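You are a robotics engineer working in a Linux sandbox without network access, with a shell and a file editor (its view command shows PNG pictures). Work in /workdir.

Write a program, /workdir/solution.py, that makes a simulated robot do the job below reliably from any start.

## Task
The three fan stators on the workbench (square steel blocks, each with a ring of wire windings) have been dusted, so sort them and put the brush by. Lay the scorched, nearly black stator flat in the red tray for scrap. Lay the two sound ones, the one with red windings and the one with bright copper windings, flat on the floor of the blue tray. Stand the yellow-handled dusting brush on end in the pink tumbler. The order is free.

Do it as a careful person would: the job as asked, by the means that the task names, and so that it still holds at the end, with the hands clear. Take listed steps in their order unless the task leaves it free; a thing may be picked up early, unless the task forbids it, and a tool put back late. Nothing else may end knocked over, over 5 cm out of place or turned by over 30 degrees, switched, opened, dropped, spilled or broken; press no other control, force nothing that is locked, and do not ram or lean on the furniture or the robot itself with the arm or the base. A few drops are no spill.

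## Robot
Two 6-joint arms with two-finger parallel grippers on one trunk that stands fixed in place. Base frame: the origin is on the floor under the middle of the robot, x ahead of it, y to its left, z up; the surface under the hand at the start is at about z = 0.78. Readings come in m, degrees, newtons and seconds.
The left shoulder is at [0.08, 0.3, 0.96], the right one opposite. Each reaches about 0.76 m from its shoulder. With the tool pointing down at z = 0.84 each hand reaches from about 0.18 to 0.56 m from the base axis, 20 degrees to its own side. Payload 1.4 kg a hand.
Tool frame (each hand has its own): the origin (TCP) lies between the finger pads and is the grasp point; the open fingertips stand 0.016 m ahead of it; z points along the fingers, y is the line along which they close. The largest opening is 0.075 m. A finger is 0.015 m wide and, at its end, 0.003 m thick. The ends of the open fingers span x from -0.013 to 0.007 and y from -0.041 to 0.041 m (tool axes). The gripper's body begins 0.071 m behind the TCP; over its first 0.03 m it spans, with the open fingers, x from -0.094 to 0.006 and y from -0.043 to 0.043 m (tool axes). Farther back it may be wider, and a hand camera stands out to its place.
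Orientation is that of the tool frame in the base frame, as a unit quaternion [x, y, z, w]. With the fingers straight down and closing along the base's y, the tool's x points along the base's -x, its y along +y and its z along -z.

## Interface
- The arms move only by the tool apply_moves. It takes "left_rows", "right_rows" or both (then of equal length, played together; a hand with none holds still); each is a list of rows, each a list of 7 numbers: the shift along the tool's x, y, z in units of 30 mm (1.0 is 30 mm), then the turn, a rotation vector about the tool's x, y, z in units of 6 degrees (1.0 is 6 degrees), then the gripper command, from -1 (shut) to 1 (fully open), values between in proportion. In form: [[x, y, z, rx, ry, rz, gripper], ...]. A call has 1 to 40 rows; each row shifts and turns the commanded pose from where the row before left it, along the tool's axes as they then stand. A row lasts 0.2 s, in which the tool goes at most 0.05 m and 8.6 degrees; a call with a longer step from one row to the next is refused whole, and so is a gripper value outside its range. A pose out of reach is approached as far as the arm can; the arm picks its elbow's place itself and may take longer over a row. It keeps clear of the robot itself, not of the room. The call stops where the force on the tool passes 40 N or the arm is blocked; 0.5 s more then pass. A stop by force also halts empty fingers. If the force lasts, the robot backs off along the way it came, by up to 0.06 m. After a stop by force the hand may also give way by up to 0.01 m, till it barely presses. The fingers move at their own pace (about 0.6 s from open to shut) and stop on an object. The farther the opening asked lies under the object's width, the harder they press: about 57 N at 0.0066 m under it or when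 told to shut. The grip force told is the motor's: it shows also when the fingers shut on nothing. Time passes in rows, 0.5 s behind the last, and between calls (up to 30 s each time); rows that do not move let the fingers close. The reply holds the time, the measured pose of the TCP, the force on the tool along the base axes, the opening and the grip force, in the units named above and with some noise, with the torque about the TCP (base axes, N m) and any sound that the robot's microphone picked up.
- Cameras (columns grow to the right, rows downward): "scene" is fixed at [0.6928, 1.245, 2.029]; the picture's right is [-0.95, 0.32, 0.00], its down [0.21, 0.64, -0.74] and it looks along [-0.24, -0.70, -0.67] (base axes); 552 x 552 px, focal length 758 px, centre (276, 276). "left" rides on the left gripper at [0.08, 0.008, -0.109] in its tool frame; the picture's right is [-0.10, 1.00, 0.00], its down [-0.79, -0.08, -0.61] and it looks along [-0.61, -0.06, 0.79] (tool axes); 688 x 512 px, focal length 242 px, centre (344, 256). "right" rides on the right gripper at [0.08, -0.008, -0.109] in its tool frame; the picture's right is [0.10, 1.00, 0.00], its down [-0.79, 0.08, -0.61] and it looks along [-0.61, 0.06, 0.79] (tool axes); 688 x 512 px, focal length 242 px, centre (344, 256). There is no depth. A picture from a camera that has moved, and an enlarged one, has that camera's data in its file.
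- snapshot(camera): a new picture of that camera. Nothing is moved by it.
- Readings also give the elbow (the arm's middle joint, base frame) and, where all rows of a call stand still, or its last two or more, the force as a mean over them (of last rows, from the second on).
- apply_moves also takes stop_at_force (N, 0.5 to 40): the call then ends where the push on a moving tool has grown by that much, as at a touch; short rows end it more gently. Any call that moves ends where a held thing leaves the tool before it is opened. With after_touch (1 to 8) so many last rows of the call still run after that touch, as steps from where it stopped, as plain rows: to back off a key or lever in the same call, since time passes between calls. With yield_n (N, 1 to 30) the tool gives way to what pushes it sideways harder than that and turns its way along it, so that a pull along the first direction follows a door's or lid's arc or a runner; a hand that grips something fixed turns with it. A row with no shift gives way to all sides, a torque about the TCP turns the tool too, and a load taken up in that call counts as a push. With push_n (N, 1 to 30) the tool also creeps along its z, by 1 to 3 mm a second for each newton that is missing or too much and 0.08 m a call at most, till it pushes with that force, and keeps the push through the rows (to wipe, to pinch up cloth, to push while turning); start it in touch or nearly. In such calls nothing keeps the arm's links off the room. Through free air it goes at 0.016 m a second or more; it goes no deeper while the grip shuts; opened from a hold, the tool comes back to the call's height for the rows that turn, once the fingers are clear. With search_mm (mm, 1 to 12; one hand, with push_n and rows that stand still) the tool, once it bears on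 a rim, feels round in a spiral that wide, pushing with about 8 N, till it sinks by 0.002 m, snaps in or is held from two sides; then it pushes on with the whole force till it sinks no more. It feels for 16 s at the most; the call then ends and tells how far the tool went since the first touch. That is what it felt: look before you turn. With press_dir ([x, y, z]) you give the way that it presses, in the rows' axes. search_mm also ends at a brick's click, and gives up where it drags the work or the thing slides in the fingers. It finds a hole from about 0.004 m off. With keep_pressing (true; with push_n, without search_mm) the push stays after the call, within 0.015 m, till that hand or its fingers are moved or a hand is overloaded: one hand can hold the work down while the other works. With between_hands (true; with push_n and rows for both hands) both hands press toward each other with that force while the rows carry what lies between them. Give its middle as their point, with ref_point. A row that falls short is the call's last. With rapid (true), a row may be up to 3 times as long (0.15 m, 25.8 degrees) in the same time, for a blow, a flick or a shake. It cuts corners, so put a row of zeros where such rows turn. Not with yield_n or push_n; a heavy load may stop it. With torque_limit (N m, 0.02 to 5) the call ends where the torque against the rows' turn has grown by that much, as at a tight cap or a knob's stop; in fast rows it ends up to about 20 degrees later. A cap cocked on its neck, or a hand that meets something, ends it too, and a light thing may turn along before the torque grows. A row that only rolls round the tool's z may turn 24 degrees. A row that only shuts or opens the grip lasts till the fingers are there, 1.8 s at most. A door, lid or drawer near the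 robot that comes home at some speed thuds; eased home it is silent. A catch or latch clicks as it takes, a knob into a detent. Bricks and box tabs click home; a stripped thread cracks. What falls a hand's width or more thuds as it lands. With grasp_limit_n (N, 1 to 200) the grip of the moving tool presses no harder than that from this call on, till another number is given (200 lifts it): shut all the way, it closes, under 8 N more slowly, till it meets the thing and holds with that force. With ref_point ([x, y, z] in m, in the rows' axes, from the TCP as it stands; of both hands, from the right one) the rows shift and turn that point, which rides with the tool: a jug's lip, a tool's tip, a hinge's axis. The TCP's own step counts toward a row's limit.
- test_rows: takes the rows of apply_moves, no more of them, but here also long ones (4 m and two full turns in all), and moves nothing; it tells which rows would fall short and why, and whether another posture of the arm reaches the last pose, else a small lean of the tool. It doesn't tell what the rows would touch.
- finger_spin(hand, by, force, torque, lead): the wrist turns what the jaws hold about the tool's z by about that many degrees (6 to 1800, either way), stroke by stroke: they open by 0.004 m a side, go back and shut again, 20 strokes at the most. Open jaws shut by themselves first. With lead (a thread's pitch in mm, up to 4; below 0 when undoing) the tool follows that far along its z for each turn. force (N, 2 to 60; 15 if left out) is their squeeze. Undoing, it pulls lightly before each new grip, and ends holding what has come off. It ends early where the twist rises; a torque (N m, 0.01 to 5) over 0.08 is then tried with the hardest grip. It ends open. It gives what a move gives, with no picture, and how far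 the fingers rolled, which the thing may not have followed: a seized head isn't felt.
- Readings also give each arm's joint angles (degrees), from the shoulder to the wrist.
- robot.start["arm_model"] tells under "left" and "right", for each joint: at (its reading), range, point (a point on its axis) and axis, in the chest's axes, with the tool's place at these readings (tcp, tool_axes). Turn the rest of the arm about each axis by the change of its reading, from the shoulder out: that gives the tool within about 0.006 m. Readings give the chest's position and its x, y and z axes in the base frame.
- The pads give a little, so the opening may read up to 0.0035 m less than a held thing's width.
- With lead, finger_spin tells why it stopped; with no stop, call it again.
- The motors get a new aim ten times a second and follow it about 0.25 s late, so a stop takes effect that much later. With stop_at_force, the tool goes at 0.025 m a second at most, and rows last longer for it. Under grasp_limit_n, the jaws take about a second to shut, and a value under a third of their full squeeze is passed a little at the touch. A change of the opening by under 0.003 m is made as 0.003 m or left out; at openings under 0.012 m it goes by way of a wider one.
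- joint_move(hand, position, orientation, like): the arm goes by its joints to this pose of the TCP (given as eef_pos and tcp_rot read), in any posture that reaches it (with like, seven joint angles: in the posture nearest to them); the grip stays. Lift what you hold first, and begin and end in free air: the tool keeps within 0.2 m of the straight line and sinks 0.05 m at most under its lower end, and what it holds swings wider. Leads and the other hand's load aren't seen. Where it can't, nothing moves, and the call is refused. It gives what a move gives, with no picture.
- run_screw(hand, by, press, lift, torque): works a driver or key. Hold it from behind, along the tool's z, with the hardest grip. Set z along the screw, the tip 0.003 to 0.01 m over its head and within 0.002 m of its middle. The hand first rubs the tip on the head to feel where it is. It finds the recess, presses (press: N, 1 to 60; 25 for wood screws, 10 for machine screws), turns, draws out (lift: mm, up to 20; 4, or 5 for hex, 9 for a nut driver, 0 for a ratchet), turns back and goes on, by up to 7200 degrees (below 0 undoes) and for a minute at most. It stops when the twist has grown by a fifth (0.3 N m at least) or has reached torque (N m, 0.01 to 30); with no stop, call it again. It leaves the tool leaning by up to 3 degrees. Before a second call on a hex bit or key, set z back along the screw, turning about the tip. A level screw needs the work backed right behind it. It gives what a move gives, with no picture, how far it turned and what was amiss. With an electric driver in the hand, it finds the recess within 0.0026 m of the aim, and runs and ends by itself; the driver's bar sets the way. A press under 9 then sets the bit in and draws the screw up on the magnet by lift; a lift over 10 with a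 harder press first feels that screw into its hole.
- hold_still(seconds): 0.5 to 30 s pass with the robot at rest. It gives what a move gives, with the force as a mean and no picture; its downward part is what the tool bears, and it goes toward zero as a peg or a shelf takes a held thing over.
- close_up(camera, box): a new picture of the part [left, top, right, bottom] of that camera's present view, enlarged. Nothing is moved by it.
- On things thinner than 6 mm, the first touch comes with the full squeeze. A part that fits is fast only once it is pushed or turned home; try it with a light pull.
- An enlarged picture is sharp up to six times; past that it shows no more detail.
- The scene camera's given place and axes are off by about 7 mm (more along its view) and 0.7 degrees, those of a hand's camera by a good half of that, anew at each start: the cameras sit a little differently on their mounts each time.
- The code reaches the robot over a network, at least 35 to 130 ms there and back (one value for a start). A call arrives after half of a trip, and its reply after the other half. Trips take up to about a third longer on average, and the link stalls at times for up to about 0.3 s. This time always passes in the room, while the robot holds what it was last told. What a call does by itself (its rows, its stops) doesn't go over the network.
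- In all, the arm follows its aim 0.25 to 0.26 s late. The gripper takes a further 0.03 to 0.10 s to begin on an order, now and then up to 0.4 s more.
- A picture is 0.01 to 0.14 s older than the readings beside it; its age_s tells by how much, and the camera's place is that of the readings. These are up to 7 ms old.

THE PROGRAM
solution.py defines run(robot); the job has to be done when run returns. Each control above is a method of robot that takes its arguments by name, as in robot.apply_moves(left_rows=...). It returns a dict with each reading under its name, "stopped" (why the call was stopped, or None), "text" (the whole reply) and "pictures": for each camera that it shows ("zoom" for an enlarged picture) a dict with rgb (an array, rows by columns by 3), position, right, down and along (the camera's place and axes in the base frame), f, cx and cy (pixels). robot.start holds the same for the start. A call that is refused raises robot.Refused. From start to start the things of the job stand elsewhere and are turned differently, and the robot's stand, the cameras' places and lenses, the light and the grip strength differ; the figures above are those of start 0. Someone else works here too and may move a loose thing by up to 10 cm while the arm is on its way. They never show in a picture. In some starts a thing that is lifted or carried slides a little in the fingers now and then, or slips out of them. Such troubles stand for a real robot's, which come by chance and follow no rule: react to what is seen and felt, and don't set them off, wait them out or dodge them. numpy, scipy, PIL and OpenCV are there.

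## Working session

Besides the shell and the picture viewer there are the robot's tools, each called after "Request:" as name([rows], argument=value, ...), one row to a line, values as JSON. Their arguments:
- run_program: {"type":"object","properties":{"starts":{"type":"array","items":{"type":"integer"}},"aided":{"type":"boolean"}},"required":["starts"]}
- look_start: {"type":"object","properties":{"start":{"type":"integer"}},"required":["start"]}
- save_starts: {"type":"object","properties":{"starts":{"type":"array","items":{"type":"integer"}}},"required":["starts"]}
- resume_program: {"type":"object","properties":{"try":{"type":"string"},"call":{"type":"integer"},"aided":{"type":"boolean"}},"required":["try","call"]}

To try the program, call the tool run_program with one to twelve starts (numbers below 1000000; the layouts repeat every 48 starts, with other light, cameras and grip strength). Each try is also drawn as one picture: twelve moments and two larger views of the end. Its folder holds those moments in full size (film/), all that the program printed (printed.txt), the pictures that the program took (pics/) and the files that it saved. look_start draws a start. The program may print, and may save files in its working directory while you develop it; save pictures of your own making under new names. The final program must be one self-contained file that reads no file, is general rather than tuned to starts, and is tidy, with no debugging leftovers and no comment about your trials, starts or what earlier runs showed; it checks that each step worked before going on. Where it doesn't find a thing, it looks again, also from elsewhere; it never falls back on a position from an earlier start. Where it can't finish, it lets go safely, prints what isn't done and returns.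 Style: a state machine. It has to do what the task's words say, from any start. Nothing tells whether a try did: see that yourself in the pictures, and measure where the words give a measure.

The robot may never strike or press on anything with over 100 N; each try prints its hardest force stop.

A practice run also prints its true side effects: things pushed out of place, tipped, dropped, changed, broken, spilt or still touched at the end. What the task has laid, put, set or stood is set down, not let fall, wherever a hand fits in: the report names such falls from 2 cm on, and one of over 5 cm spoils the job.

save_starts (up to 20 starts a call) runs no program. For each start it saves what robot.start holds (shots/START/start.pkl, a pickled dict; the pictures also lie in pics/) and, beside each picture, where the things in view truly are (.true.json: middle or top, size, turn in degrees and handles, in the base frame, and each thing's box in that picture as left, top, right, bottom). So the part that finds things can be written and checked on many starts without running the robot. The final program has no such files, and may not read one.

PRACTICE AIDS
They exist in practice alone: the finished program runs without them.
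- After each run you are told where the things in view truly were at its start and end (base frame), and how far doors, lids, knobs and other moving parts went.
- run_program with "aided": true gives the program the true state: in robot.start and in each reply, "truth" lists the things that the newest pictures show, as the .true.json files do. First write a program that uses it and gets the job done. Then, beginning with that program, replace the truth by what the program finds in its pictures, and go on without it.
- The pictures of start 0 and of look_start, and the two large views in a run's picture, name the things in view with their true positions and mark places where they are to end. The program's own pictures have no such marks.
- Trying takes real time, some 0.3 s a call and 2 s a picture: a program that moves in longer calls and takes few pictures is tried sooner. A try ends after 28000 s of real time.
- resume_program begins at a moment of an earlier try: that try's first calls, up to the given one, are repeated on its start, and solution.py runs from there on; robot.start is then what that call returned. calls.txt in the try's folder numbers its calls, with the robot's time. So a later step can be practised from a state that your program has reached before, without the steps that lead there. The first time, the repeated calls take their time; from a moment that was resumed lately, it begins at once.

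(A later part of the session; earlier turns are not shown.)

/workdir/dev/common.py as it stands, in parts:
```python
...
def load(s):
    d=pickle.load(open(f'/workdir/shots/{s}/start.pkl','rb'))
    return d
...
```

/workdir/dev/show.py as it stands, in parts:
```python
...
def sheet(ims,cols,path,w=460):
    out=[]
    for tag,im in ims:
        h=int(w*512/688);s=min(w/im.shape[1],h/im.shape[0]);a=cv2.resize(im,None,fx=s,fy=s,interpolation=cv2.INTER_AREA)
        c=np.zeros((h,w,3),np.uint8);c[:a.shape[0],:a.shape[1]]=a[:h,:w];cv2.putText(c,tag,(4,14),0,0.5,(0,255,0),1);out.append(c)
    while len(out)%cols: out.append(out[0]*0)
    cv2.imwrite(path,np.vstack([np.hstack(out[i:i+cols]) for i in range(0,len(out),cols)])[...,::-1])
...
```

```bash
cd /workdir; cat dev/exp1.py; cat dev/common.py dev/show.py
```

```text
from p1_body import *
import pickle
NAMES={'scorched fan stator':'scorched stator','red fan stator':'red stator','copper fan stator':'copper stator','yellow dusting brush':'brush','pink tumbler':'tumbler','red tray':'red tray','blue tray':'blue tray'}
def proj(cam,P):
    d=np.asarray(P)-cam['position'];z=d@cam['along']
    return np.stack([cam['cx']+cam['f']*(d@cam['right'])/z,cam['cy']+cam['f']*(d@cam['down'])/z],-1)
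class Hand:
    def __init__(s,rig,name):
        s.rig=rig;s.name=name;s.arm=Arm(1 if name=='left' else -1);s.opening=FULL_GAP;s.load=np.zeros((0,4));s.cmd=s.pose
    def read(s,k): return s.rig.reading[f'{s.name}_{k}']
    @property
    def pose(s): return Pose(np.array(s.read('eef_pos')),Rotation.from_quat(s.read('tcp_rot')).as_matrix())
    def play(s,rows,**kw):
        g=2*s.opening/FULL_GAP-1
        rows=[[float(v) for v in (*r,g)] for r in rows]
        for i in range(0,len(rows),40):
            s.rig.reading=s.rig.robot.apply_moves(**{s.name+'_rows':rows[i:i+40]},**kw)
            trace=[]
            for r in rows[i:i+40]: s.cmd=s.cmd@Pose(np.array(r[:3])*0.03,turn(np.radians(np.array(r[3:6])*6)));trace.append(s.arm.solve(s.cmd))
            st=s.rig.reading['stopped']
            s.rig.moves.append(dict(hand=s.name,trace=trace,q=s.arm.solve(s.pose),load=len(s.load),stopped=st,force=s.read('force')))
            if st: s.cmd=s.pose;print('   STOP',st[:90]);return False
        return True
    def follow(s,poses,step=0.03,**kw):
        last=s.pose;rows=[]
        for pose in poses:
            rv=Rotation.from_matrix(last.R.T@pose.R).as_rotvec();d=pose.p-last.p
            n=int(np.ceil(max(norm(d)/step,np.degrees(norm(rv))/8,1e-6)))
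            for i in range(n):
                rows.append([*(d/n@(last.R@turn(rv*i/n))/0.03),*(np.degrees(rv)/n/6)])
            last=pose
        return s.play(rows,**kw)
    def settle(s,pose,tol=0.0012):
        for i in range(4):
            e=pose.p-s.pose.p
            if norm(e)<tol: break
            if not s.follow([pose]): return False
        print('   settled',i,((pose.p-s.pose.p)*1000).round(1))
        return True
    def grip(s,opening,**kw):
        s.opening=opening;return s.play([[0]*6],**kw)
    def balls(s,q):
        tool,arm=s.arm.links(q)
        return np.concatenate([carried(tool,np.concatenate([s.arm.hand_balls(s.read('finger_gap')),s.load])),arm],axis=-2)
    def travel(s,goal,things):
        q0,q1=s.arm.solve(s.pose),s.arm.solve(goal)
        rng=np.random.default_rng(0);t=np.linspace(0,1,9)[1:,None]
        def cost(vias):
            n=len(vias);nodes=np.concatenate([np.tile(q0,(n,1,1)),vias,np.tile(q1,(n,1,1))],1)
            d=np.diff(nodes,axis=1);q=(nodes[:,:-1,None]+d[:,:,None]*t).reshape(n,-1,6)
            room=clearance(s.balls(q),things,BENCH+0.01)
            return (norm(d*[1,1,1,.5,.4,.3])**2).sum(1)*0.3+norm(d*[1,1,1,.5,.4,.3]).sum(1)+(np.clip(1-room/0.04,0,None)**2).sum(1)*2,room.min(1)
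        best=q0+(q1-q0)*np.array([[1/3],[2/3]])
        for sig in (0.4,0.3,0.2,0.1,0.05):
            v=np.clip(best+sig*rng.normal(size=(50,1,6))*0.7+sig*rng.normal(size=(50,2,6))*0.7,s.arm.low+0.05,s.arm.high-0.05);v[0]=best
            c,room=cost(v);k=c.argmin();best=v[k]
            if room[k]>0.04 and k==0: break
        print('   travel room',room[k].round(3))
        nodes=[q0,*best,q1];qs=np.concatenate([np.linspace(a,b,int(np.abs(b-a).max()/0.09)+2)[1:] for a,b in zip(nodes,nodes[1:])])
        T=s.arm.links(qs)[0]
        return s.follow([T[i] for i in range(len(qs))],step=0.03 if len(s.load) else 0.045)
    def park(s,things):
        h=70.*s.arm.side
        return s.travel(Pose(s.arm.base+about(2,h)@[0.26,0,0.08],tool_axes(h,25.)),things)
def station(arm,tool,away,rise,balls,things,floor):
    cost=np.zeros(len(tool.p));ok=np.ones(len(cost),bool)
    slack=np.min([arm.slack(arm.solve(tool.shifted(away*t))) for t in (0,rise/2,rise)],0)
    ok=slack>3;room=np.full(len(cost),-1.)
    if ok.any():
        room[ok]=np.min([clearance(carried(tool.shifted(away*t)[ok],balls),things,floor) for t in (0,0.02,0.05,rise)],0)
    cost=np.clip(1-slack/20,0,None)**2+2*np.clip(1-room/0.025,0,None)**2
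    return np.where(room>0.002,cost,np.inf),room,slack
class Rig:
    def __init__(s,robot):
        s.robot=robot;s.reading=robot.start;s.hands=[Hand(s,'left'),Hand(s,'right')];s.things={};s.log=[];s.raw={};s.moves=[]
        s.scene=robot.start['pictures']['scene'];s.update(robot.start)
    def update(s,r):
        for t in r.get('truth',[]):
            if t['name'] in NAMES and 'centre' in t:
                n=NAMES[t['name']];s.raw[n]=t;s.things[n]=Thing(n,Pose(np.array(t['centre']),about(2,t['yaw'])))
    def shot(s,camera,tag,names=(),rad=0.075):
        r=s.robot.snapshot(camera=camera);s.update(r);cam=r['pictures'][camera];z={}
        for n in names:
            c=s.things[n].pose.p;R=rad if 'stator' in n else 0.15 if 'tray' in n else 0.11
            u,v=proj(cam,c);w=cam['f']*R/((c-cam['position'])@cam['along']);H,W=cam['rgb'].shape[:2]
            b=[int(max(0,u-w)),int(max(0,v-w)),int(min(W,u+w)),int(min(H,v+w))]
            if b[2]-b[0]>8 and b[3]-b[1]>8: z[n]=s.robot.close_up(camera=camera,box=b)['pictures']['zoom']
        s.log.append(dict(tag=tag,camera=camera,cam=cam,zoom=z,truth=dict(s.raw),reading={k:v for k,v in s.reading.items() if k not in('pictures','text','truth')}))
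    def others(s,*names): return [t for n,t in s.things.items() if n not in names]
    def plan(s,name,spare=False):
        th=s.things[name];dest=s.things[GOALS[name]];best=None
        if th.kind=='stator':
            H,L=grid([0,90,180,270.],np.arange(-10,61,5.))
            grips=Pose(np.zeros((len(H),3)),tool_axes(H,L));gc=(L/40)**2;gap=FULL_GAP
            hx,hy=dest.half[:2]-0.045
            X,Y,A=grid(np.linspace(-hx,hx,9),np.linspace(-hy,hy,5),np.arange(0,360,15.))
            places=dest.pose@Pose(np.stack([X,Y,0*X+TRAY_FLOOR-dest.half[2]+th.half[2]],-1),about(2,A))
            room=clearance(carried(places,th.balls()),s.others(name))
            pc=3*np.clip(1-room/0.03,0,None)**2+(np.clip(0.045-abs(X),0,None)*200 if spare else 0)
            k=np.argsort(pc)[:300];k=k[room[k]>0.005];places=places[k];pc=pc[k];rise=0.08;floor=BENCH-0.005
        else:
            H,L,S=grid([0,180.],np.arange(-25,41,5.),[-0.04,0.037])
            grips=Pose(np.stack([S,0*S,0*S+0.011],-1),tool_axes(H,L));gc=(L/40)**2+(S<0)*0.7;gap=0.055
            E,A,B=grid([-90.,90.],np.arange(0,360,15.),[-15,-8,0,8,15.])
            R=about(2,A)@about(1,E+B);places=Pose(dest.pose.p+[0,0,0.007-0.049+0.08]+np.zeros((len(A),3)),R);pc=(B/12)**2;rise=0.11;floor=BENCH-0.025
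        for hand in s.hands:
            pick=th.pose@grips;away=unit(UP-pick.R[...,2])
            c1,r1,s1=station(hand.arm,pick,away,0.08,hand.arm.hand_balls(gap),s.others(name),floor)
            g=np.flatnonzero(np.isfinite(c1))
            if not len(g): continue
            G,P=grid(g,np.arange(len(pc)));put=places[P]@grips[G]
            c2,r2,s2=station(hand.arm,put,UP,rise,hand.arm.hand_balls(gap),s.others(name),floor)
            c=c1[G]+gc[G]+c2+pc[P];k=c.argmin()
            if np.isfinite(c[k]) and (best is None or c[k]<best[0]):
                best=(c[k],hand,grips[G[k]],places[P[k]],gap,f'{hand.name} H{H[G[k]]} L{L[G[k]]} room {r1[G[k]]:.3f} {r2[k]:.3f} slack {s1[G[k]]:.0f} {s2[k]:.0f} '+('' if th.kind=='stator' else f'S{S[G[k]]} B{B[P[k]]}'))
        return best
    def do(s,name,spare=False):
        b=s.plan(name,spare)
        if s.raw[name]['tilt']>20: return
        if b is None: print(name,'NO PLAN');return
        _,h,grip,place,gap,txt=b;print(name,txt)
        def st(tag): print('  ',tag,'t',s.reading['time_s'],h.pose.p.round(4),'F',h.read('force'),'gap',h.read('finger_gap'),h.read('finger_force'),s.raw[name]['centre'],s.raw[name]['yaw'],s.raw[name]['tilt'])
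        th=s.things[name];pick=th.pose@grip;away=unit(UP-pick.R[:,2]);h.opening=gap
        h.travel(pick.shifted(away*0.08),s.others());s.shot(h.name,'look1 '+name,[name]);st('look1')
        if norm(s.things[name].pose.p-th.pose.p)>0.004: print('   MOVED',th.pose.p,s.things[name].pose.p);return s.do(name,spare)
        d=0.05 if th.kind=='stator' else 0.025
        h.follow([pick.shifted(away*d)]);h.settle(pick.shifted(away*d));s.shot(h.name,'look2 '+name,[name]);st('look2')
        if norm(s.things[name].pose.p-th.pose.p)>0.004: print('   MOVED2',th.pose.p,s.things[name].pose.p);h.follow([pick.shifted(away*0.08)]);return s.do(name,spare)
        if th.kind=='stator':
            h.follow([pick],step=0.01);h.settle(pick,0.002)
        else:
            h.follow([pick.shifted(-UP*0.015)],step=0.005,stop_at_force=10)
        s.shot(h.name,'around '+name);st('around')
        h.grip(0);s.shot(h.name,'shut '+name);st('shut')
        h.load=carried(grip.inverse(),th.balls())
        h.follow([h.pose.shifted(UP*0.09)],step=0.015);s.shot(h.name,'lifted '+name,[name]);st('lifted')
        put=place@grip;rise=0.08 if th.kind=='stator' else 0.11
        h.travel(put.shifted(UP*rise),s.others(name));h.settle(put.shifted(UP*rise),0.002)
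        s.shot(h.name,'over '+name,[GOALS[name]]);s.shot('scene','over '+name,[GOALS[name]]);st('over');print('   want',place.p.round(3))
        if h.read('finger_gap')<0.003: print('LOST');h.load=np.zeros((0,4));h.park(s.others());return
        h.follow([put.shifted(UP*0.02)],step=0.015);s.shot(h.name,'low '+name);st('low')
        h.follow([put.shifted(-UP*0.025)],step=0.005,stop_at_force=10);s.shot(h.name,'down '+name);st('down');print('   put z',put.p[2])
        h.grip(gap);h.load=np.zeros((0,4));s.shot(h.name,'open '+name);st('open')
        away=unit(UP-put.R[:,2])
        h.follow([h.pose.shifted(away*0.09)],step=0.015);s.shot(h.name,'left '+name);st('left')
        h.park(s.others());s.shot('scene','after '+name,[name])
def run(robot):
    G=Rig(robot)
    try:
        for h in G.hands: h.park(G.others())
        G.shot('scene','survey',list(G.things))
        G.do('scorched stator');G.do('red stator',True);G.do('copper stator');G.do('brush')
        G.shot('scene','end',list(G.things))
        print({n:(t['centre'],t['tilt']) for n,t in G.raw.items()})
    finally:
        pickle.dump(G.log,open('log.pkl','wb'));pickle.dump(G.moves,open('moves.pkl','wb'));print(' '*1600)
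import pickle, json, numpy as np, cv2
def load(s):
    d=pickle.load(open(f'/workdir/shots/{s}/start.pkl','rb'))
    return d
def truth(s):
    out={}
    lst=[]
    for c in ('scene','left','right'):
        t=json.load(open(f'/workdir/shots/{s}/pics/000_{c}.true.json'))
        for th in t['things']:
            key=(th['name'],tuple(th.get('centre',th.get('top'))))
            if key not in out:
                out[key]=th; th['cam']=c
    return list(out.values())
import sys,pickle,cv2,numpy as np
def sheet(ims,cols,path,w=460):
    out=[]
    for tag,im in ims:
        h=int(w*512/688);s=min(w/im.shape[1],h/im.shape[0]);a=cv2.resize(im,None,fx=s,fy=s,interpolation=cv2.INTER_AREA)
        c=np.zeros((h,w,3),np.uint8);c[:a.shape[0],:a.shape[1]]=a[:h,:w];cv2.putText(c,tag,(4,14),0,0.5,(0,255,0),1);out.append(c)
    while len(out)%cols: out.append(out[0]*0)
    cv2.imwrite(path,np.vstack([np.hstack(out[i:i+cols]) for i in range(0,len(out),cols)])[...,::-1])
if __name__=='__main__':
    log=pickle.load(open(sys.argv[1]+'/log.pkl','rb'))
    sel=[(e['tag'],e['cam']['rgb']) for e in log if any(k in e['tag'] for k in sys.argv[2:]) and e['camera']!='scene']
    sheet(sel,4,'/workdir/view/a.png',400)
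```

```bash
cd /workdir/dev; cat > t13.py <<'E'
import pickle,cv2,numpy as np
from show import sheet
ims=[]
for r in ['007_start49','008_start48','008_start58','008_start71','008_start75','008_start84']:
    log=pickle.load(open(f'../runs/{r}/log.pkl','rb'))
    ims.append(log[0]['cam']['rgb'])
cv2.imwrite('../view/a.png',np.vstack([np.hstack(ims[:3]),np.hstack(ims[3:])])[...,::-1])
print([ (e['tag'],e['camera']) for e in log])
print(log[0]['truth']); print({k:(v if k!='rgb' else v.shape) for k,v in log[0]['zoom']['brush'].items()})
E
python3 t13.py
```

```text
[('survey', 'scene'), ('look1 scorched stator', 'left'), ('look2 scorched stator', 'left'), ('around scorched stator', 'left'), ('shut scorched stator', 'left'), ('lifted scorched stator', 'left'), ('over scorched stator', 'left'), ('over scorched stator', 'scene'), ('look1 red stator', 'right'), ('look2 red stator', 'right'), ('around red stator', 'right'), ('shut red stator', 'right'), ('lifted red stator', 'right'), ('over red stator', 'right'), ('over red stator', 'scene'), ('low red stator', 'right'), ('down red stator', 'right'), ('open red stator', 'right'), ('left red stator', 'right'), ('after red stator', 'scene'), ('look1 copper stator', 'right'), ('look2 copper stator', 'right'), ('around copper stator', 'right'), ('shut copper stator', 'right'), ('lifted copper stator', 'right'), ('over copper stator', 'right'), ('over copper stator', 'scene'), ('low copper stator', 'right'), ('down copper stator', 'right'), ('open copper stator', 'right'), ('left copper stator', 'right'), ('after copper stator', 'scene'), ('look1 brush', 'left'), ('look2 brush', 'left'), ('around brush', 'left'), ('shut brush', 'left'), ('lifted brush', 'left'), ('over brush', 'left'), ('over brush', 'scene'), ('low brush', 'left'),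 ('down brush', 'left'), ('open brush', 'left'), ('left brush', 'left'), ('after brush', 'scene'), ('end', 'scene')]
{'scorched stator': {'name': 'scorched fan stator', 'centre': [0.334, 0.072, 0.802], 'size': [0.062, 0.062, 0.044], 'yaw': -120.0, 'tilt': 0, 'foot_top_z': [0.78, 0.824]}, 'red stator': {'name': 'red fan stator', 'centre': [0.615, -0.089, 0.799], 'size': [0.06, 0.06, 0.038], 'yaw': 178.0, 'tilt': 0, 'foot_top_z': [0.78, 0.818]}, 'copper stator': {'name': 'copper fan stator', 'centre': [0.586, 0.017, 0.804], 'size': [0.062, 0.062, 0.047], 'yaw': -15.0, 'tilt': 0, 'foot_top_z': [0.78, 0.827]}, 'brush': {'name': 'yellow dusting brush', 'centre': [0.49, 0.028, 0.785], 'size': [0.161, 0.031, 0.01], 'yaw': 87.0, 'tilt': 0, 'foot_top_z': [0.78, 0.79]}, 'tumbler': {'name': 'pink tumbler', 'centre': [0.564, 0.171, 0.829], 'size': [0.066, 0.064, 0.098], 'yaw': 132.0, 'tilt': 0, 'foot_top_z': [0.78, 0.878]}, 'red tray': {'name': 'red tray', 'centre': [0.403, 0.404, 0.805], 'size': [0.14, 0.14, 0.05], 'yaw': 4.0, 'tilt': 0, 'foot_top_z': [0.78, 0.83]}, 'blue tray': {'name': 'blue tray', 'centre': [0.425, -0.204, 0.794], 'size': [0.2, 0.14, 0.028], 'yaw': 58.0, 'tilt': 0, 'foot_top_z': [0.78, 0.808]}}
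{'position': array([0.961 , 0.5308, 1.5352]), 'right': array([-0.5774,  0.8165,  0.    ]), 'down': array([ 0.5264,  0.3723, -0.7644]), 'along': array([-0.6241, -0.4413, -0.6447]), 'f': 2496.4, 'cx': 625.5, 'cy': -66.8, 'age_s': 0.032, 'rgb': (552, 552, 3)}
```

View /workdir/view/a.png

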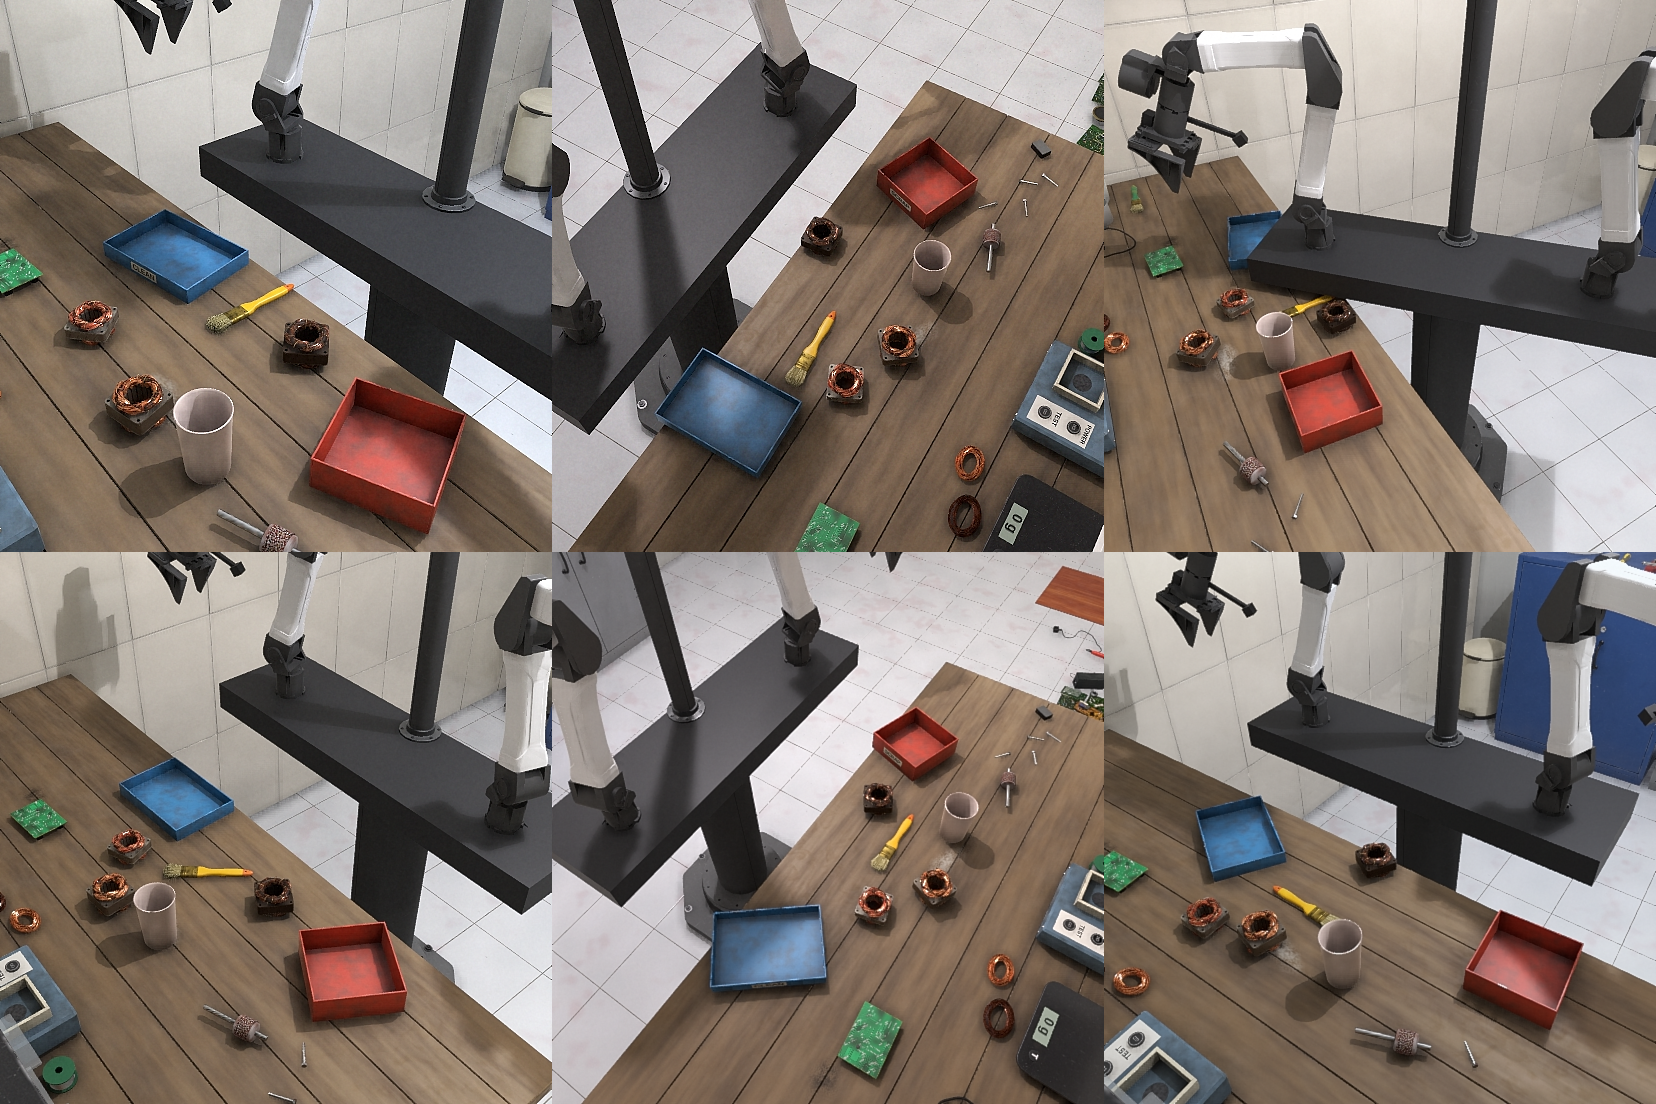

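```bash
cd /workdir/dev; cat > t13.py <<'E'
import pickle,cv2,numpy as np
from show import sheet
ims=[]
for r in ['007_start49','008_start48','008_start58','008_start84']:
    log=pickle.load(open(f'../runs/{r}/log.pkl','rb'))
    for n in ['scorched stator','red stator','copper stator','brush','tumbler']:
        ims.append(cv2.resize(log[0]['zoom'][n]['rgb'],(320,320),interpolation=cv2.INTER_AREA))
cv2.imwrite('../view/a.png',np.vstack([np.hstack(ims[i:i+5]) for i in range(0,20,5)])[...,::-1])
log=pickle.load(open(f'../runs/008_start48/log.pkl','rb'))
sheet([(e['tag'],e['cam']['rgb']) for e in log if e['camera']!='scene' and e['tag'].split()[0] in('look1','look2','around','over','low')],4,'../view/b.png',420)
E
python3 t13.py
```

```text
(no output)
```

View /workdir/view/a.png

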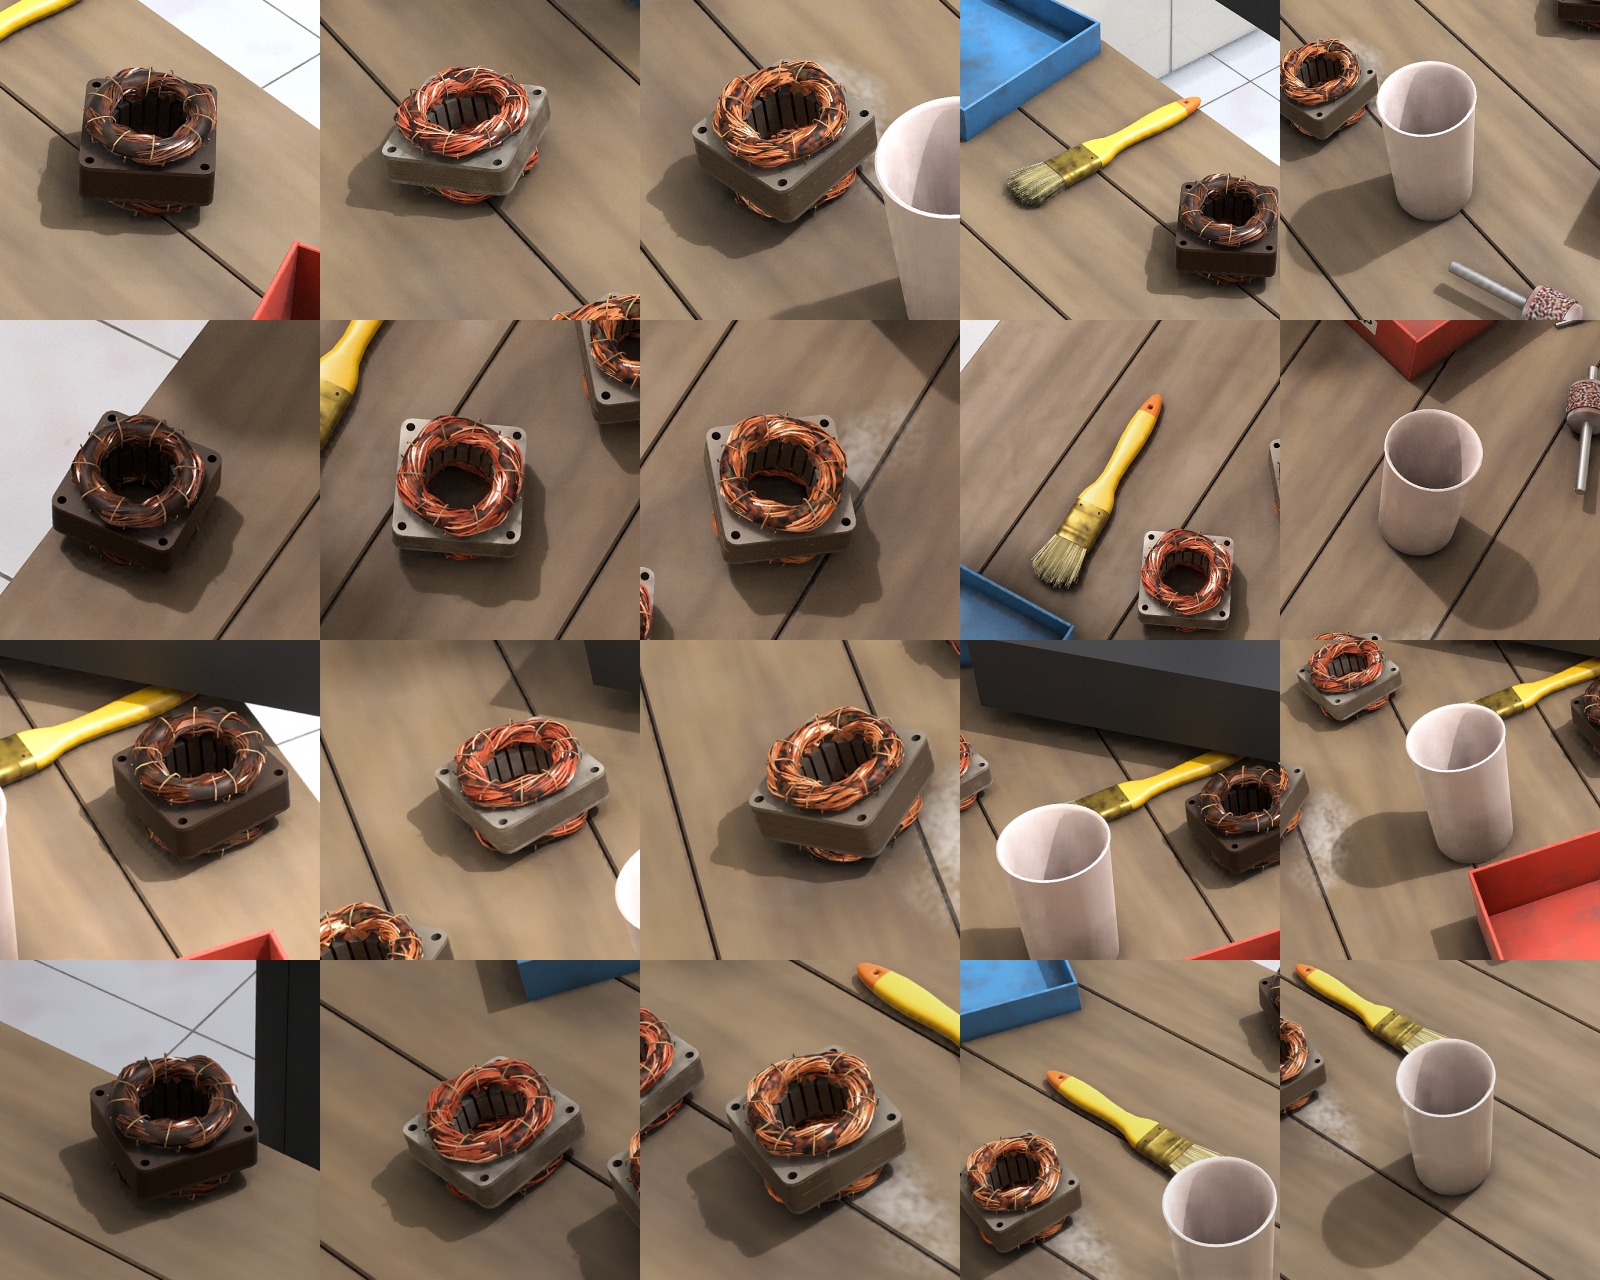

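View /workdir/view/b.png

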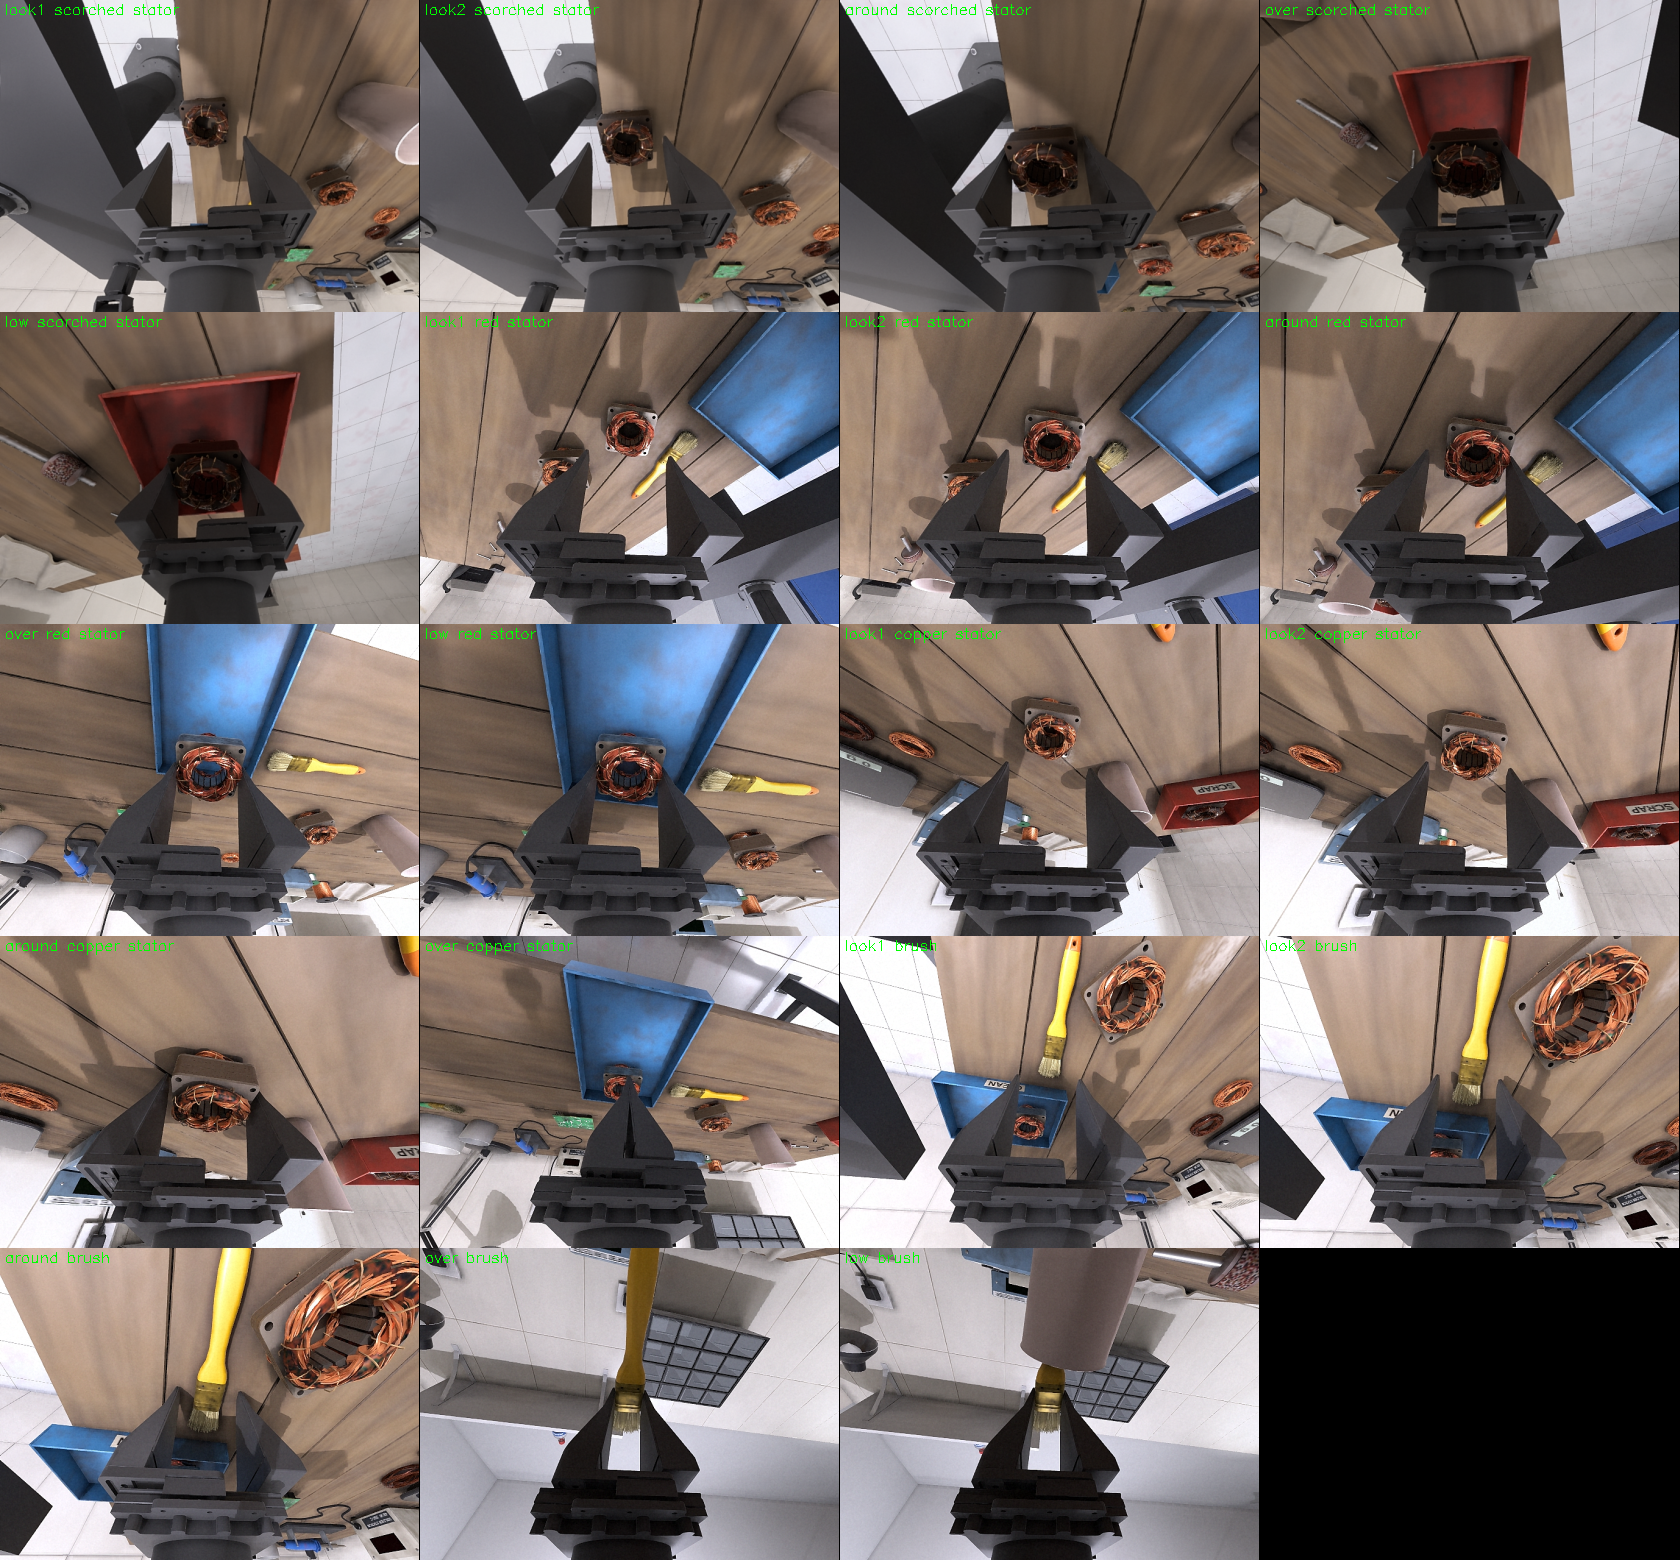

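```bash
cd /workdir/dev; cat > t14.py <<'E'
import json,numpy as np,cv2
from common import *
rows={}
for s in range(48):
    d=load(s)
    for c in ('scene','left','right'):
        rgb=d['pictures'][c]['rgb'].astype(np.float32);L=np.log(cv2.GaussianBlur(rgb,(0,0),0.7)+6)
        a=L[...,0]-L[...,1];b=L[...,2]-L[...,1]
        m=(a>0.05)&(a<0.4)&(b<-0.1)&(b>-0.5)
        if m.mean()>0.03: rows.setdefault(('bench',c=='scene'),[]).append([np.median(a[m]),np.median(b[m]),np.median(L[...,1][m])])
        m=(L.mean(2)>5.2)&(abs(a)<0.1)&(abs(b)<0.15)
        if m.mean()>0.03: rows.setdefault(('white',c=='scene'),[]).append([np.median(a[m]),np.median(b[m]),np.median(L[...,1][m])])
        for th in json.load(open(f'/workdir/shots/{s}/pics/000_{c}.true.json'))['things']:
            if 'box' not in th: continue
            l,t,r,bb=[int(v) for v in th['box']];n=th['name'];sl=np.s_[max(t,0):bb,max(l,0):r];A,B,G=a[sl],b[sl],L[...,1][sl]
            if A.size<200: continue
            m={'red tray':A>0.45,'blue tray':A<-0.1,'yellow dusting brush':(B<-0.65)&(A<0.4),'pink tumbler':(B>-0.12)&(A>0.03)&(A<0.25)&(G>4.3),'red fan stator':A>0.4,'copper fan stator':A>0.4}.get(n)
            if m is not None and m.sum()>40: rows.setdefault((n,c=='scene'),[]).append([np.median(A[m]),np.median(B[m]),np.median(G[m])])
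for k,v in sorted(rows.items()):
    v=np.array(v);print(k,len(v),*[np.percentile(v[:,i],[0,10,50,90,100]).round(2) for i in range(3)])
E
python3 t14.py
```

```text
('bench', False) 96 [0.11 0.16 0.18 0.21 0.26] [-0.28 -0.24 -0.21 -0.19 -0.16] [4.3  4.6  4.74 4.92 5.03]
('bench', True) 48 [0.12 0.15 0.18 0.2  0.23] [-0.23 -0.22 -0.19 -0.17 -0.16] [4.38 4.55 4.65 4.74 4.8 ]
('blue tray', False) 50 [-0.49 -0.45 -0.41 -0.37 -0.23] [0.18 0.25 0.27 0.3  0.33] [4.11 4.5  4.64 4.84 5.03]
('blue tray', True) 48 [-0.48 -0.46 -0.4  -0.3  -0.17] [0.2  0.23 0.27 0.31 0.32] [4.12 4.3  4.41 4.6  4.81]
('copper fan stator', False) 87 [0.44 0.47 0.49 0.52 0.56] [-0.5  -0.4  -0.37 -0.35 -0.31] [2.89 4.1  4.31 4.51 4.69]
('copper fan stator', True) 48 [0.46 0.47 0.49 0.51 0.54] [-0.4  -0.38 -0.35 -0.32 -0.31] [3.69 3.85 4.06 4.24 4.41]
('pink tumbler', False) 92 [0.07 0.1  0.13 0.18 0.2 ] [-0.11 -0.1  -0.07 -0.03 -0.01] [4.43 4.71 4.99 5.17 5.33]
('pink tumbler', True) 48 [0.1  0.12 0.14 0.17 0.21] [-0.1  -0.09 -0.07 -0.05 -0.04] [4.49 4.62 4.72 4.85 5.05]
('red fan stator', False) 69 [0.47 0.51 0.55 0.58 0.61] [-0.36 -0.32 -0.29 -0.26 -0.22] [3.77 4.   4.27 4.51 4.7 ]
('red fan stator', True) 48 [0.53 0.54 0.56 0.59 0.6 ] [-0.32 -0.31 -0.27 -0.25 -0.24] [3.72 4.01 4.13 4.25 4.33]
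('red tray', False) 51 [0.74 0.8  0.83 0.89 0.92] [-0.27 -0.22 -0.17 -0.14 -0.11] [3.54 3.82 3.94 4.09 4.45]
('red tray', True) 48 [0.59 0.63 0.75 0.84 0.88] [-0.27 -0.24 -0.14 -0.09 -0.06] [3.24 3.61 3.84 4.17 4.39]
('white', False) 95 [-0.04  0.    0.02  0.05  0.09] [-0.12 -0.06 -0.04 -0.    0.02] [5.25 5.36 5.44 5.54 5.56]
('white', True) 47 [-0.04 -0.02  0.01  0.05  0.08] [-0.07 -0.05  0.    0.03  0.04] [5.26 5.29 5.34 5.44 5.52]
('yellow dusting brush', False) 74 [0.01 0.14 0.2  0.27 0.36] [-1.69 -1.38 -0.87 -0.76 -0.69] [4.04 4.7  5.11 5.39 5.55]
('yellow dusting brush', True) 47 [0.16 0.19 0.22 0.24 0.28] [-1.18 -1.07 -0.84 -0.74 -0.7 ] [4.58 4.81 5.08 5.23 5.33]
```

```bash
cd /workdir/dev; cat > t15.py <<'E'
import numpy as np,cv2
from common import *
# mean of hand pictures, aligned roughly, to see the fingers' outline
out=[]
for c in ('left','right'):
    for s in (0,3,5):
        rgb=load(s)['pictures'][c]['rgb'][190:370,170:520]
        out.append(cv2.resize((255*(rgb/255.)**0.6).astype(np.uint8),None,fx=1.6,fy=1.6,interpolation=cv2.INTER_CUBIC))
cv2.imwrite('../view/a.png',np.vstack([np.hstack(out[:3]),np.hstack(out[3:])])[...,::-1])
from scipy.spatial.transform import Rotation
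for s in (0,3,5,7):
    d=load(s)
    for c in ('left','right'):
        R=Rotation.from_quat(d[c+'_tcp_rot']).as_matrix();p=d['pictures'][c]
        print(s,c,((p['position']-d[c+'_eef_pos'])@R).round(4),(p['along']@R).round(3),(p['right']@R).round(3),p['f'],p['cx'],p['cy'],d[c+'_finger_gap'])
E
python3 t15.py
```

```text
0 left [ 0.0812  0.0081 -0.1107] [-0.609 -0.06   0.791] [-0.096  0.995  0.002] 242.5 344.0 256.0 0.0751
0 right [ 0.0792 -0.0074 -0.1098] [-0.61   0.059  0.79 ] [0.099 0.995 0.002] 242.5 344.0 256.0 0.0751
3 left [ 0.0816  0.008  -0.1109] [-0.609 -0.058  0.791] [-0.096  0.995 -0.001] 242.5 344.0 256.0 0.075
3 right [ 0.0792 -0.0076 -0.1102] [-0.609  0.059  0.791] [ 0.096  0.995 -0.   ] 242.5 344.0 256.0 0.075
5 left [ 0.079   0.0067 -0.1108] [-0.611 -0.06   0.789] [-0.098  0.995  0.   ] 242.5 344.0 256.0 0.075
5 right [ 0.0809 -0.0079 -0.1099] [-0.612  0.058  0.789] [0.097 0.995 0.002] 242.5 344.0 256.0 0.075
7 left [ 0.0797  0.0093 -0.1104] [-0.61  -0.059  0.791] [-0.096  0.995 -0.   ] 242.5 344.0 256.0 0.075
7 right [ 0.0798 -0.0083 -0.1096] [-0.61  0.06  0.79] [0.099 0.995 0.001] 242.5 344.0 256.0 0.075
```

View /workdir/view/a.png

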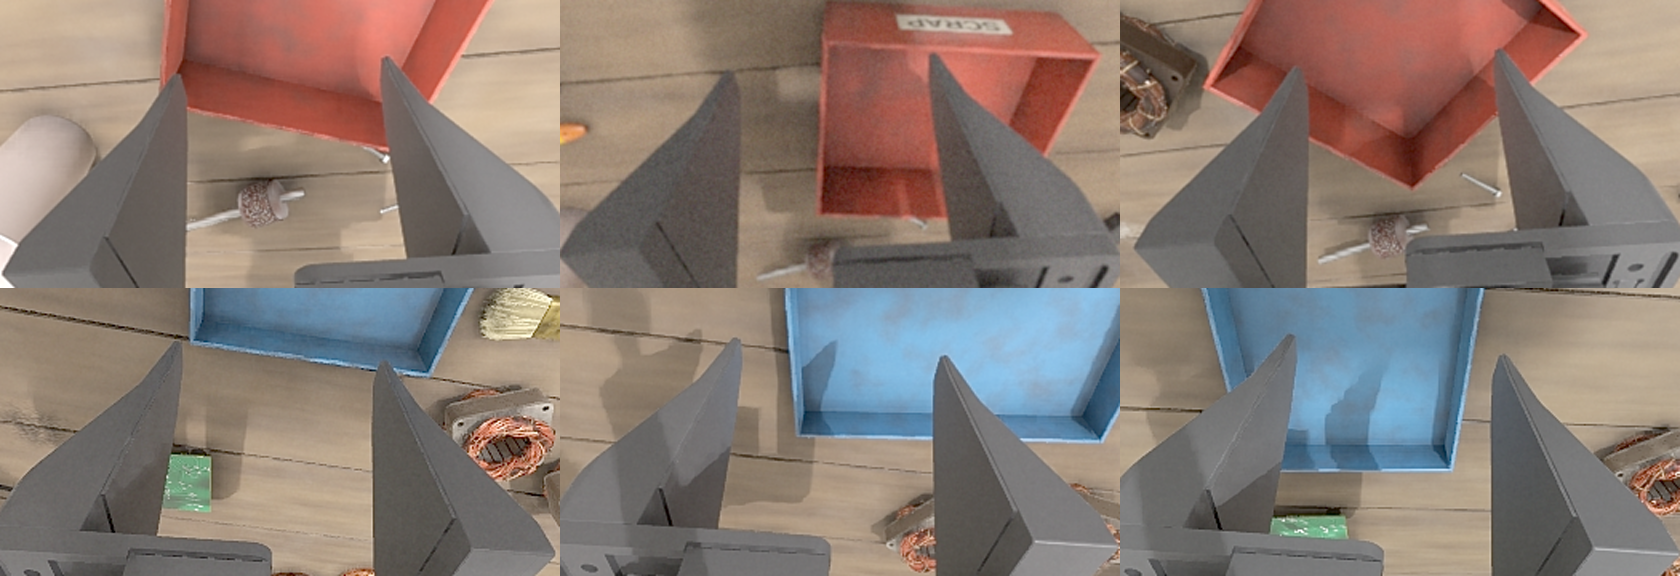

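```bash
cd /workdir/dev; cat > t15.py <<'E'
import numpy as np,cv2
from common import *
from scipy.spatial.transform import Rotation
acc=[];P=[];Rs=[]
for s in range(48):
    if s==10: continue
    d=load(s)
    for c in ('left','right'):
        rgb=d['pictures'][c]['rgb']
        R=Rotation.from_quat(d[c+'_tcp_rot']).as_matrix();p=d['pictures'][c]
        pos=(p['position']-d[c+'_eef_pos'])@R
        if c=='right': rgb=rgb[:,::-1];pos=pos*[1,-1,1]
        else: Rs.append(R.T@np.stack([p['right'],p['down'],p['along']],1))
        P.append(pos)
        L=np.log(cv2.GaussianBlur(rgb.astype(np.float32),(0,0),0.6)+6)
        acc.append(((L[...,0]-L[...,2])**2<0.17**2)&(L.max(2)<4.7))
m=np.mean(acc,0);print(np.mean(P,0),np.std(P,0));Rm=np.mean(Rs,0);print(Rm.round(4))
big=cv2.resize((m[200:380,150:540]*255).astype(np.uint8),None,fx=4,fy=4,interpolation=cv2.INTER_CUBIC);big=cv2.cvtColor(big,8)
cs,_=cv2.findContours((big[...,0]>128).astype(np.uint8),cv2.RETR_EXTERNAL,cv2.CHAIN_APPROX_NONE)
for c in cs:
    if len(c)<200: continue
    a=cv2.approxPolyDP(c,2.5,True)[:,0];cv2.polylines(big,[a],True,(0,0,255));print([(round(150+(x+.5)/4,1),round(200+(y+.5)/4,1)) for x,y in a.tolist()])
cv2.imwrite('../view/a.png',big)
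E
python3 t15.py
```

```text
[ 0.08003891  0.00771772 -0.11025265] [0.00086694 0.00084372 0.00052417]
[[-9.760e-02 -7.873e-01 -6.088e-01]
 [ 9.952e-01 -7.730e-02 -5.960e-02]
 [-2.000e-04 -6.117e-01  7.911e-01]]
[(277.9, 243.4), (274.4, 245.9), (271.1, 244.6), (271.9, 245.6), (270.6, 245.6), (257.6, 262.4), (238.1, 281.6), (233.9, 284.6), (192.1, 323.9), (181.4, 335.9), (175.9, 344.9), (175.6, 347.9), (176.6, 349.4), (177.9, 349.4), (177.9, 352.1), (179.6, 353.6), (180.1, 355.6), (188.9, 361.9), (193.1, 365.9), (194.4, 368.6), (197.1, 367.6), (198.9, 369.6), (197.6, 370.4), (199.6, 372.1), (198.9, 370.4), (200.9, 370.9), (201.1, 372.6), (205.1, 375.9), (205.9, 377.4), (205.1, 378.6), (208.6, 379.9), (286.9, 379.9), (283.6, 378.4), (283.9, 376.9), (281.6, 373.9), (281.4, 369.6), (280.4, 369.1), (279.9, 366.6), (280.4, 362.1), (279.1, 357.6), (280.4, 354.9), (279.9, 350.4), (281.1, 349.6), (280.4, 343.6), (281.6, 336.6), (280.4, 333.4), (281.4, 331.9), (281.1, 323.9), (282.1, 322.4), (281.4, 320.1), (282.4, 318.9), (282.4, 314.1), (281.6, 313.4), (282.4, 309.9), (281.4, 308.1), (282.6, 304.6), (281.6, 301.1), (282.6, 299.9), (281.6, 298.4), (282.4, 294.9), (281.4, 293.9), (282.1, 292.4), (281.4, 288.4), (282.4, 287.1), (280.6, 278.4), (281.9, 277.6), (280.6, 276.6), (280.9, 272.6), (279.9, 271.6), (280.4, 261.9), (278.4, 256.9), (278.9, 253.4), (280.1, 251.6), (280.1, 248.1)]
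[(410.6, 231.1), (410.4, 240.9), (415.4, 256.6), (415.1, 263.9), (416.4, 265.6), (417.1, 273.1), (419.9, 280.6), (421.1, 288.4), (423.1, 288.1), (423.4, 290.6), (422.4, 291.6), (423.4, 290.9), (424.4, 293.1), (425.4, 292.4), (425.9, 293.1), (424.1, 295.6), (425.9, 295.1), (426.6, 296.9), (428.4, 297.4), (428.1, 298.9), (429.9, 299.9), (429.9, 300.9), (432.4, 302.1), (435.1, 308.4), (434.4, 309.6), (436.6, 311.1), (436.6, 312.9), (438.9, 313.6), (441.4, 317.4), (442.6, 316.4), (444.1, 318.1), (443.4, 319.9), (445.4, 319.6), (446.9, 321.4), (448.4, 326.4), (447.4, 327.1), (448.1, 329.1), (446.4, 331.1), (446.1, 333.6), (447.1, 334.6), (446.1, 335.1), (445.4, 334.4), (445.1, 335.6), (442.6, 335.4), (440.1, 336.9), (436.6, 336.4), (436.1, 337.4), (430.4, 337.9), (428.4, 339.1), (427.4, 338.4), (424.4, 341.6), (423.4, 340.4), (421.4, 340.4), (420.9, 341.9), (419.1, 341.1), (416.1, 344.1), (410.6, 343.6), (407.4, 344.9), (399.6, 345.6), (372.1, 345.9), (359.6, 348.9), (356.6, 352.4), (355.4, 352.6), (355.4, 354.4), (353.1, 356.4), (351.1, 361.6), (351.6, 362.9), (349.6, 365.6), (350.6, 365.6), (350.9, 367.4), (348.6, 374.1), (346.1, 374.9), (342.4, 378.1), (336.6, 379.9), (521.1, 379.9), (522.9, 377.6), (522.6, 376.4), (525.9, 373.4), (525.6, 372.4), (532.4, 365.1), (533.6, 361.6), (536.6, 357.9), (535.1, 356.9), (535.6, 354.9), (537.4, 354.1), (533.4, 348.9), (534.9, 345.9), (534.1, 343.4), (524.6, 328.9), (512.6, 314.4), (510.6, 310.6), (507.6, 308.4), (507.4, 306.6), (505.6, 305.4), (506.1, 304.6), (502.1, 300.6), (500.9, 300.6), (498.1, 298.1), (496.9, 298.4), (485.4, 288.4), (438.6, 253.1), (427.4, 243.1), (417.1, 231.1), (413.6, 230.1), (412.4, 232.4)]
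```

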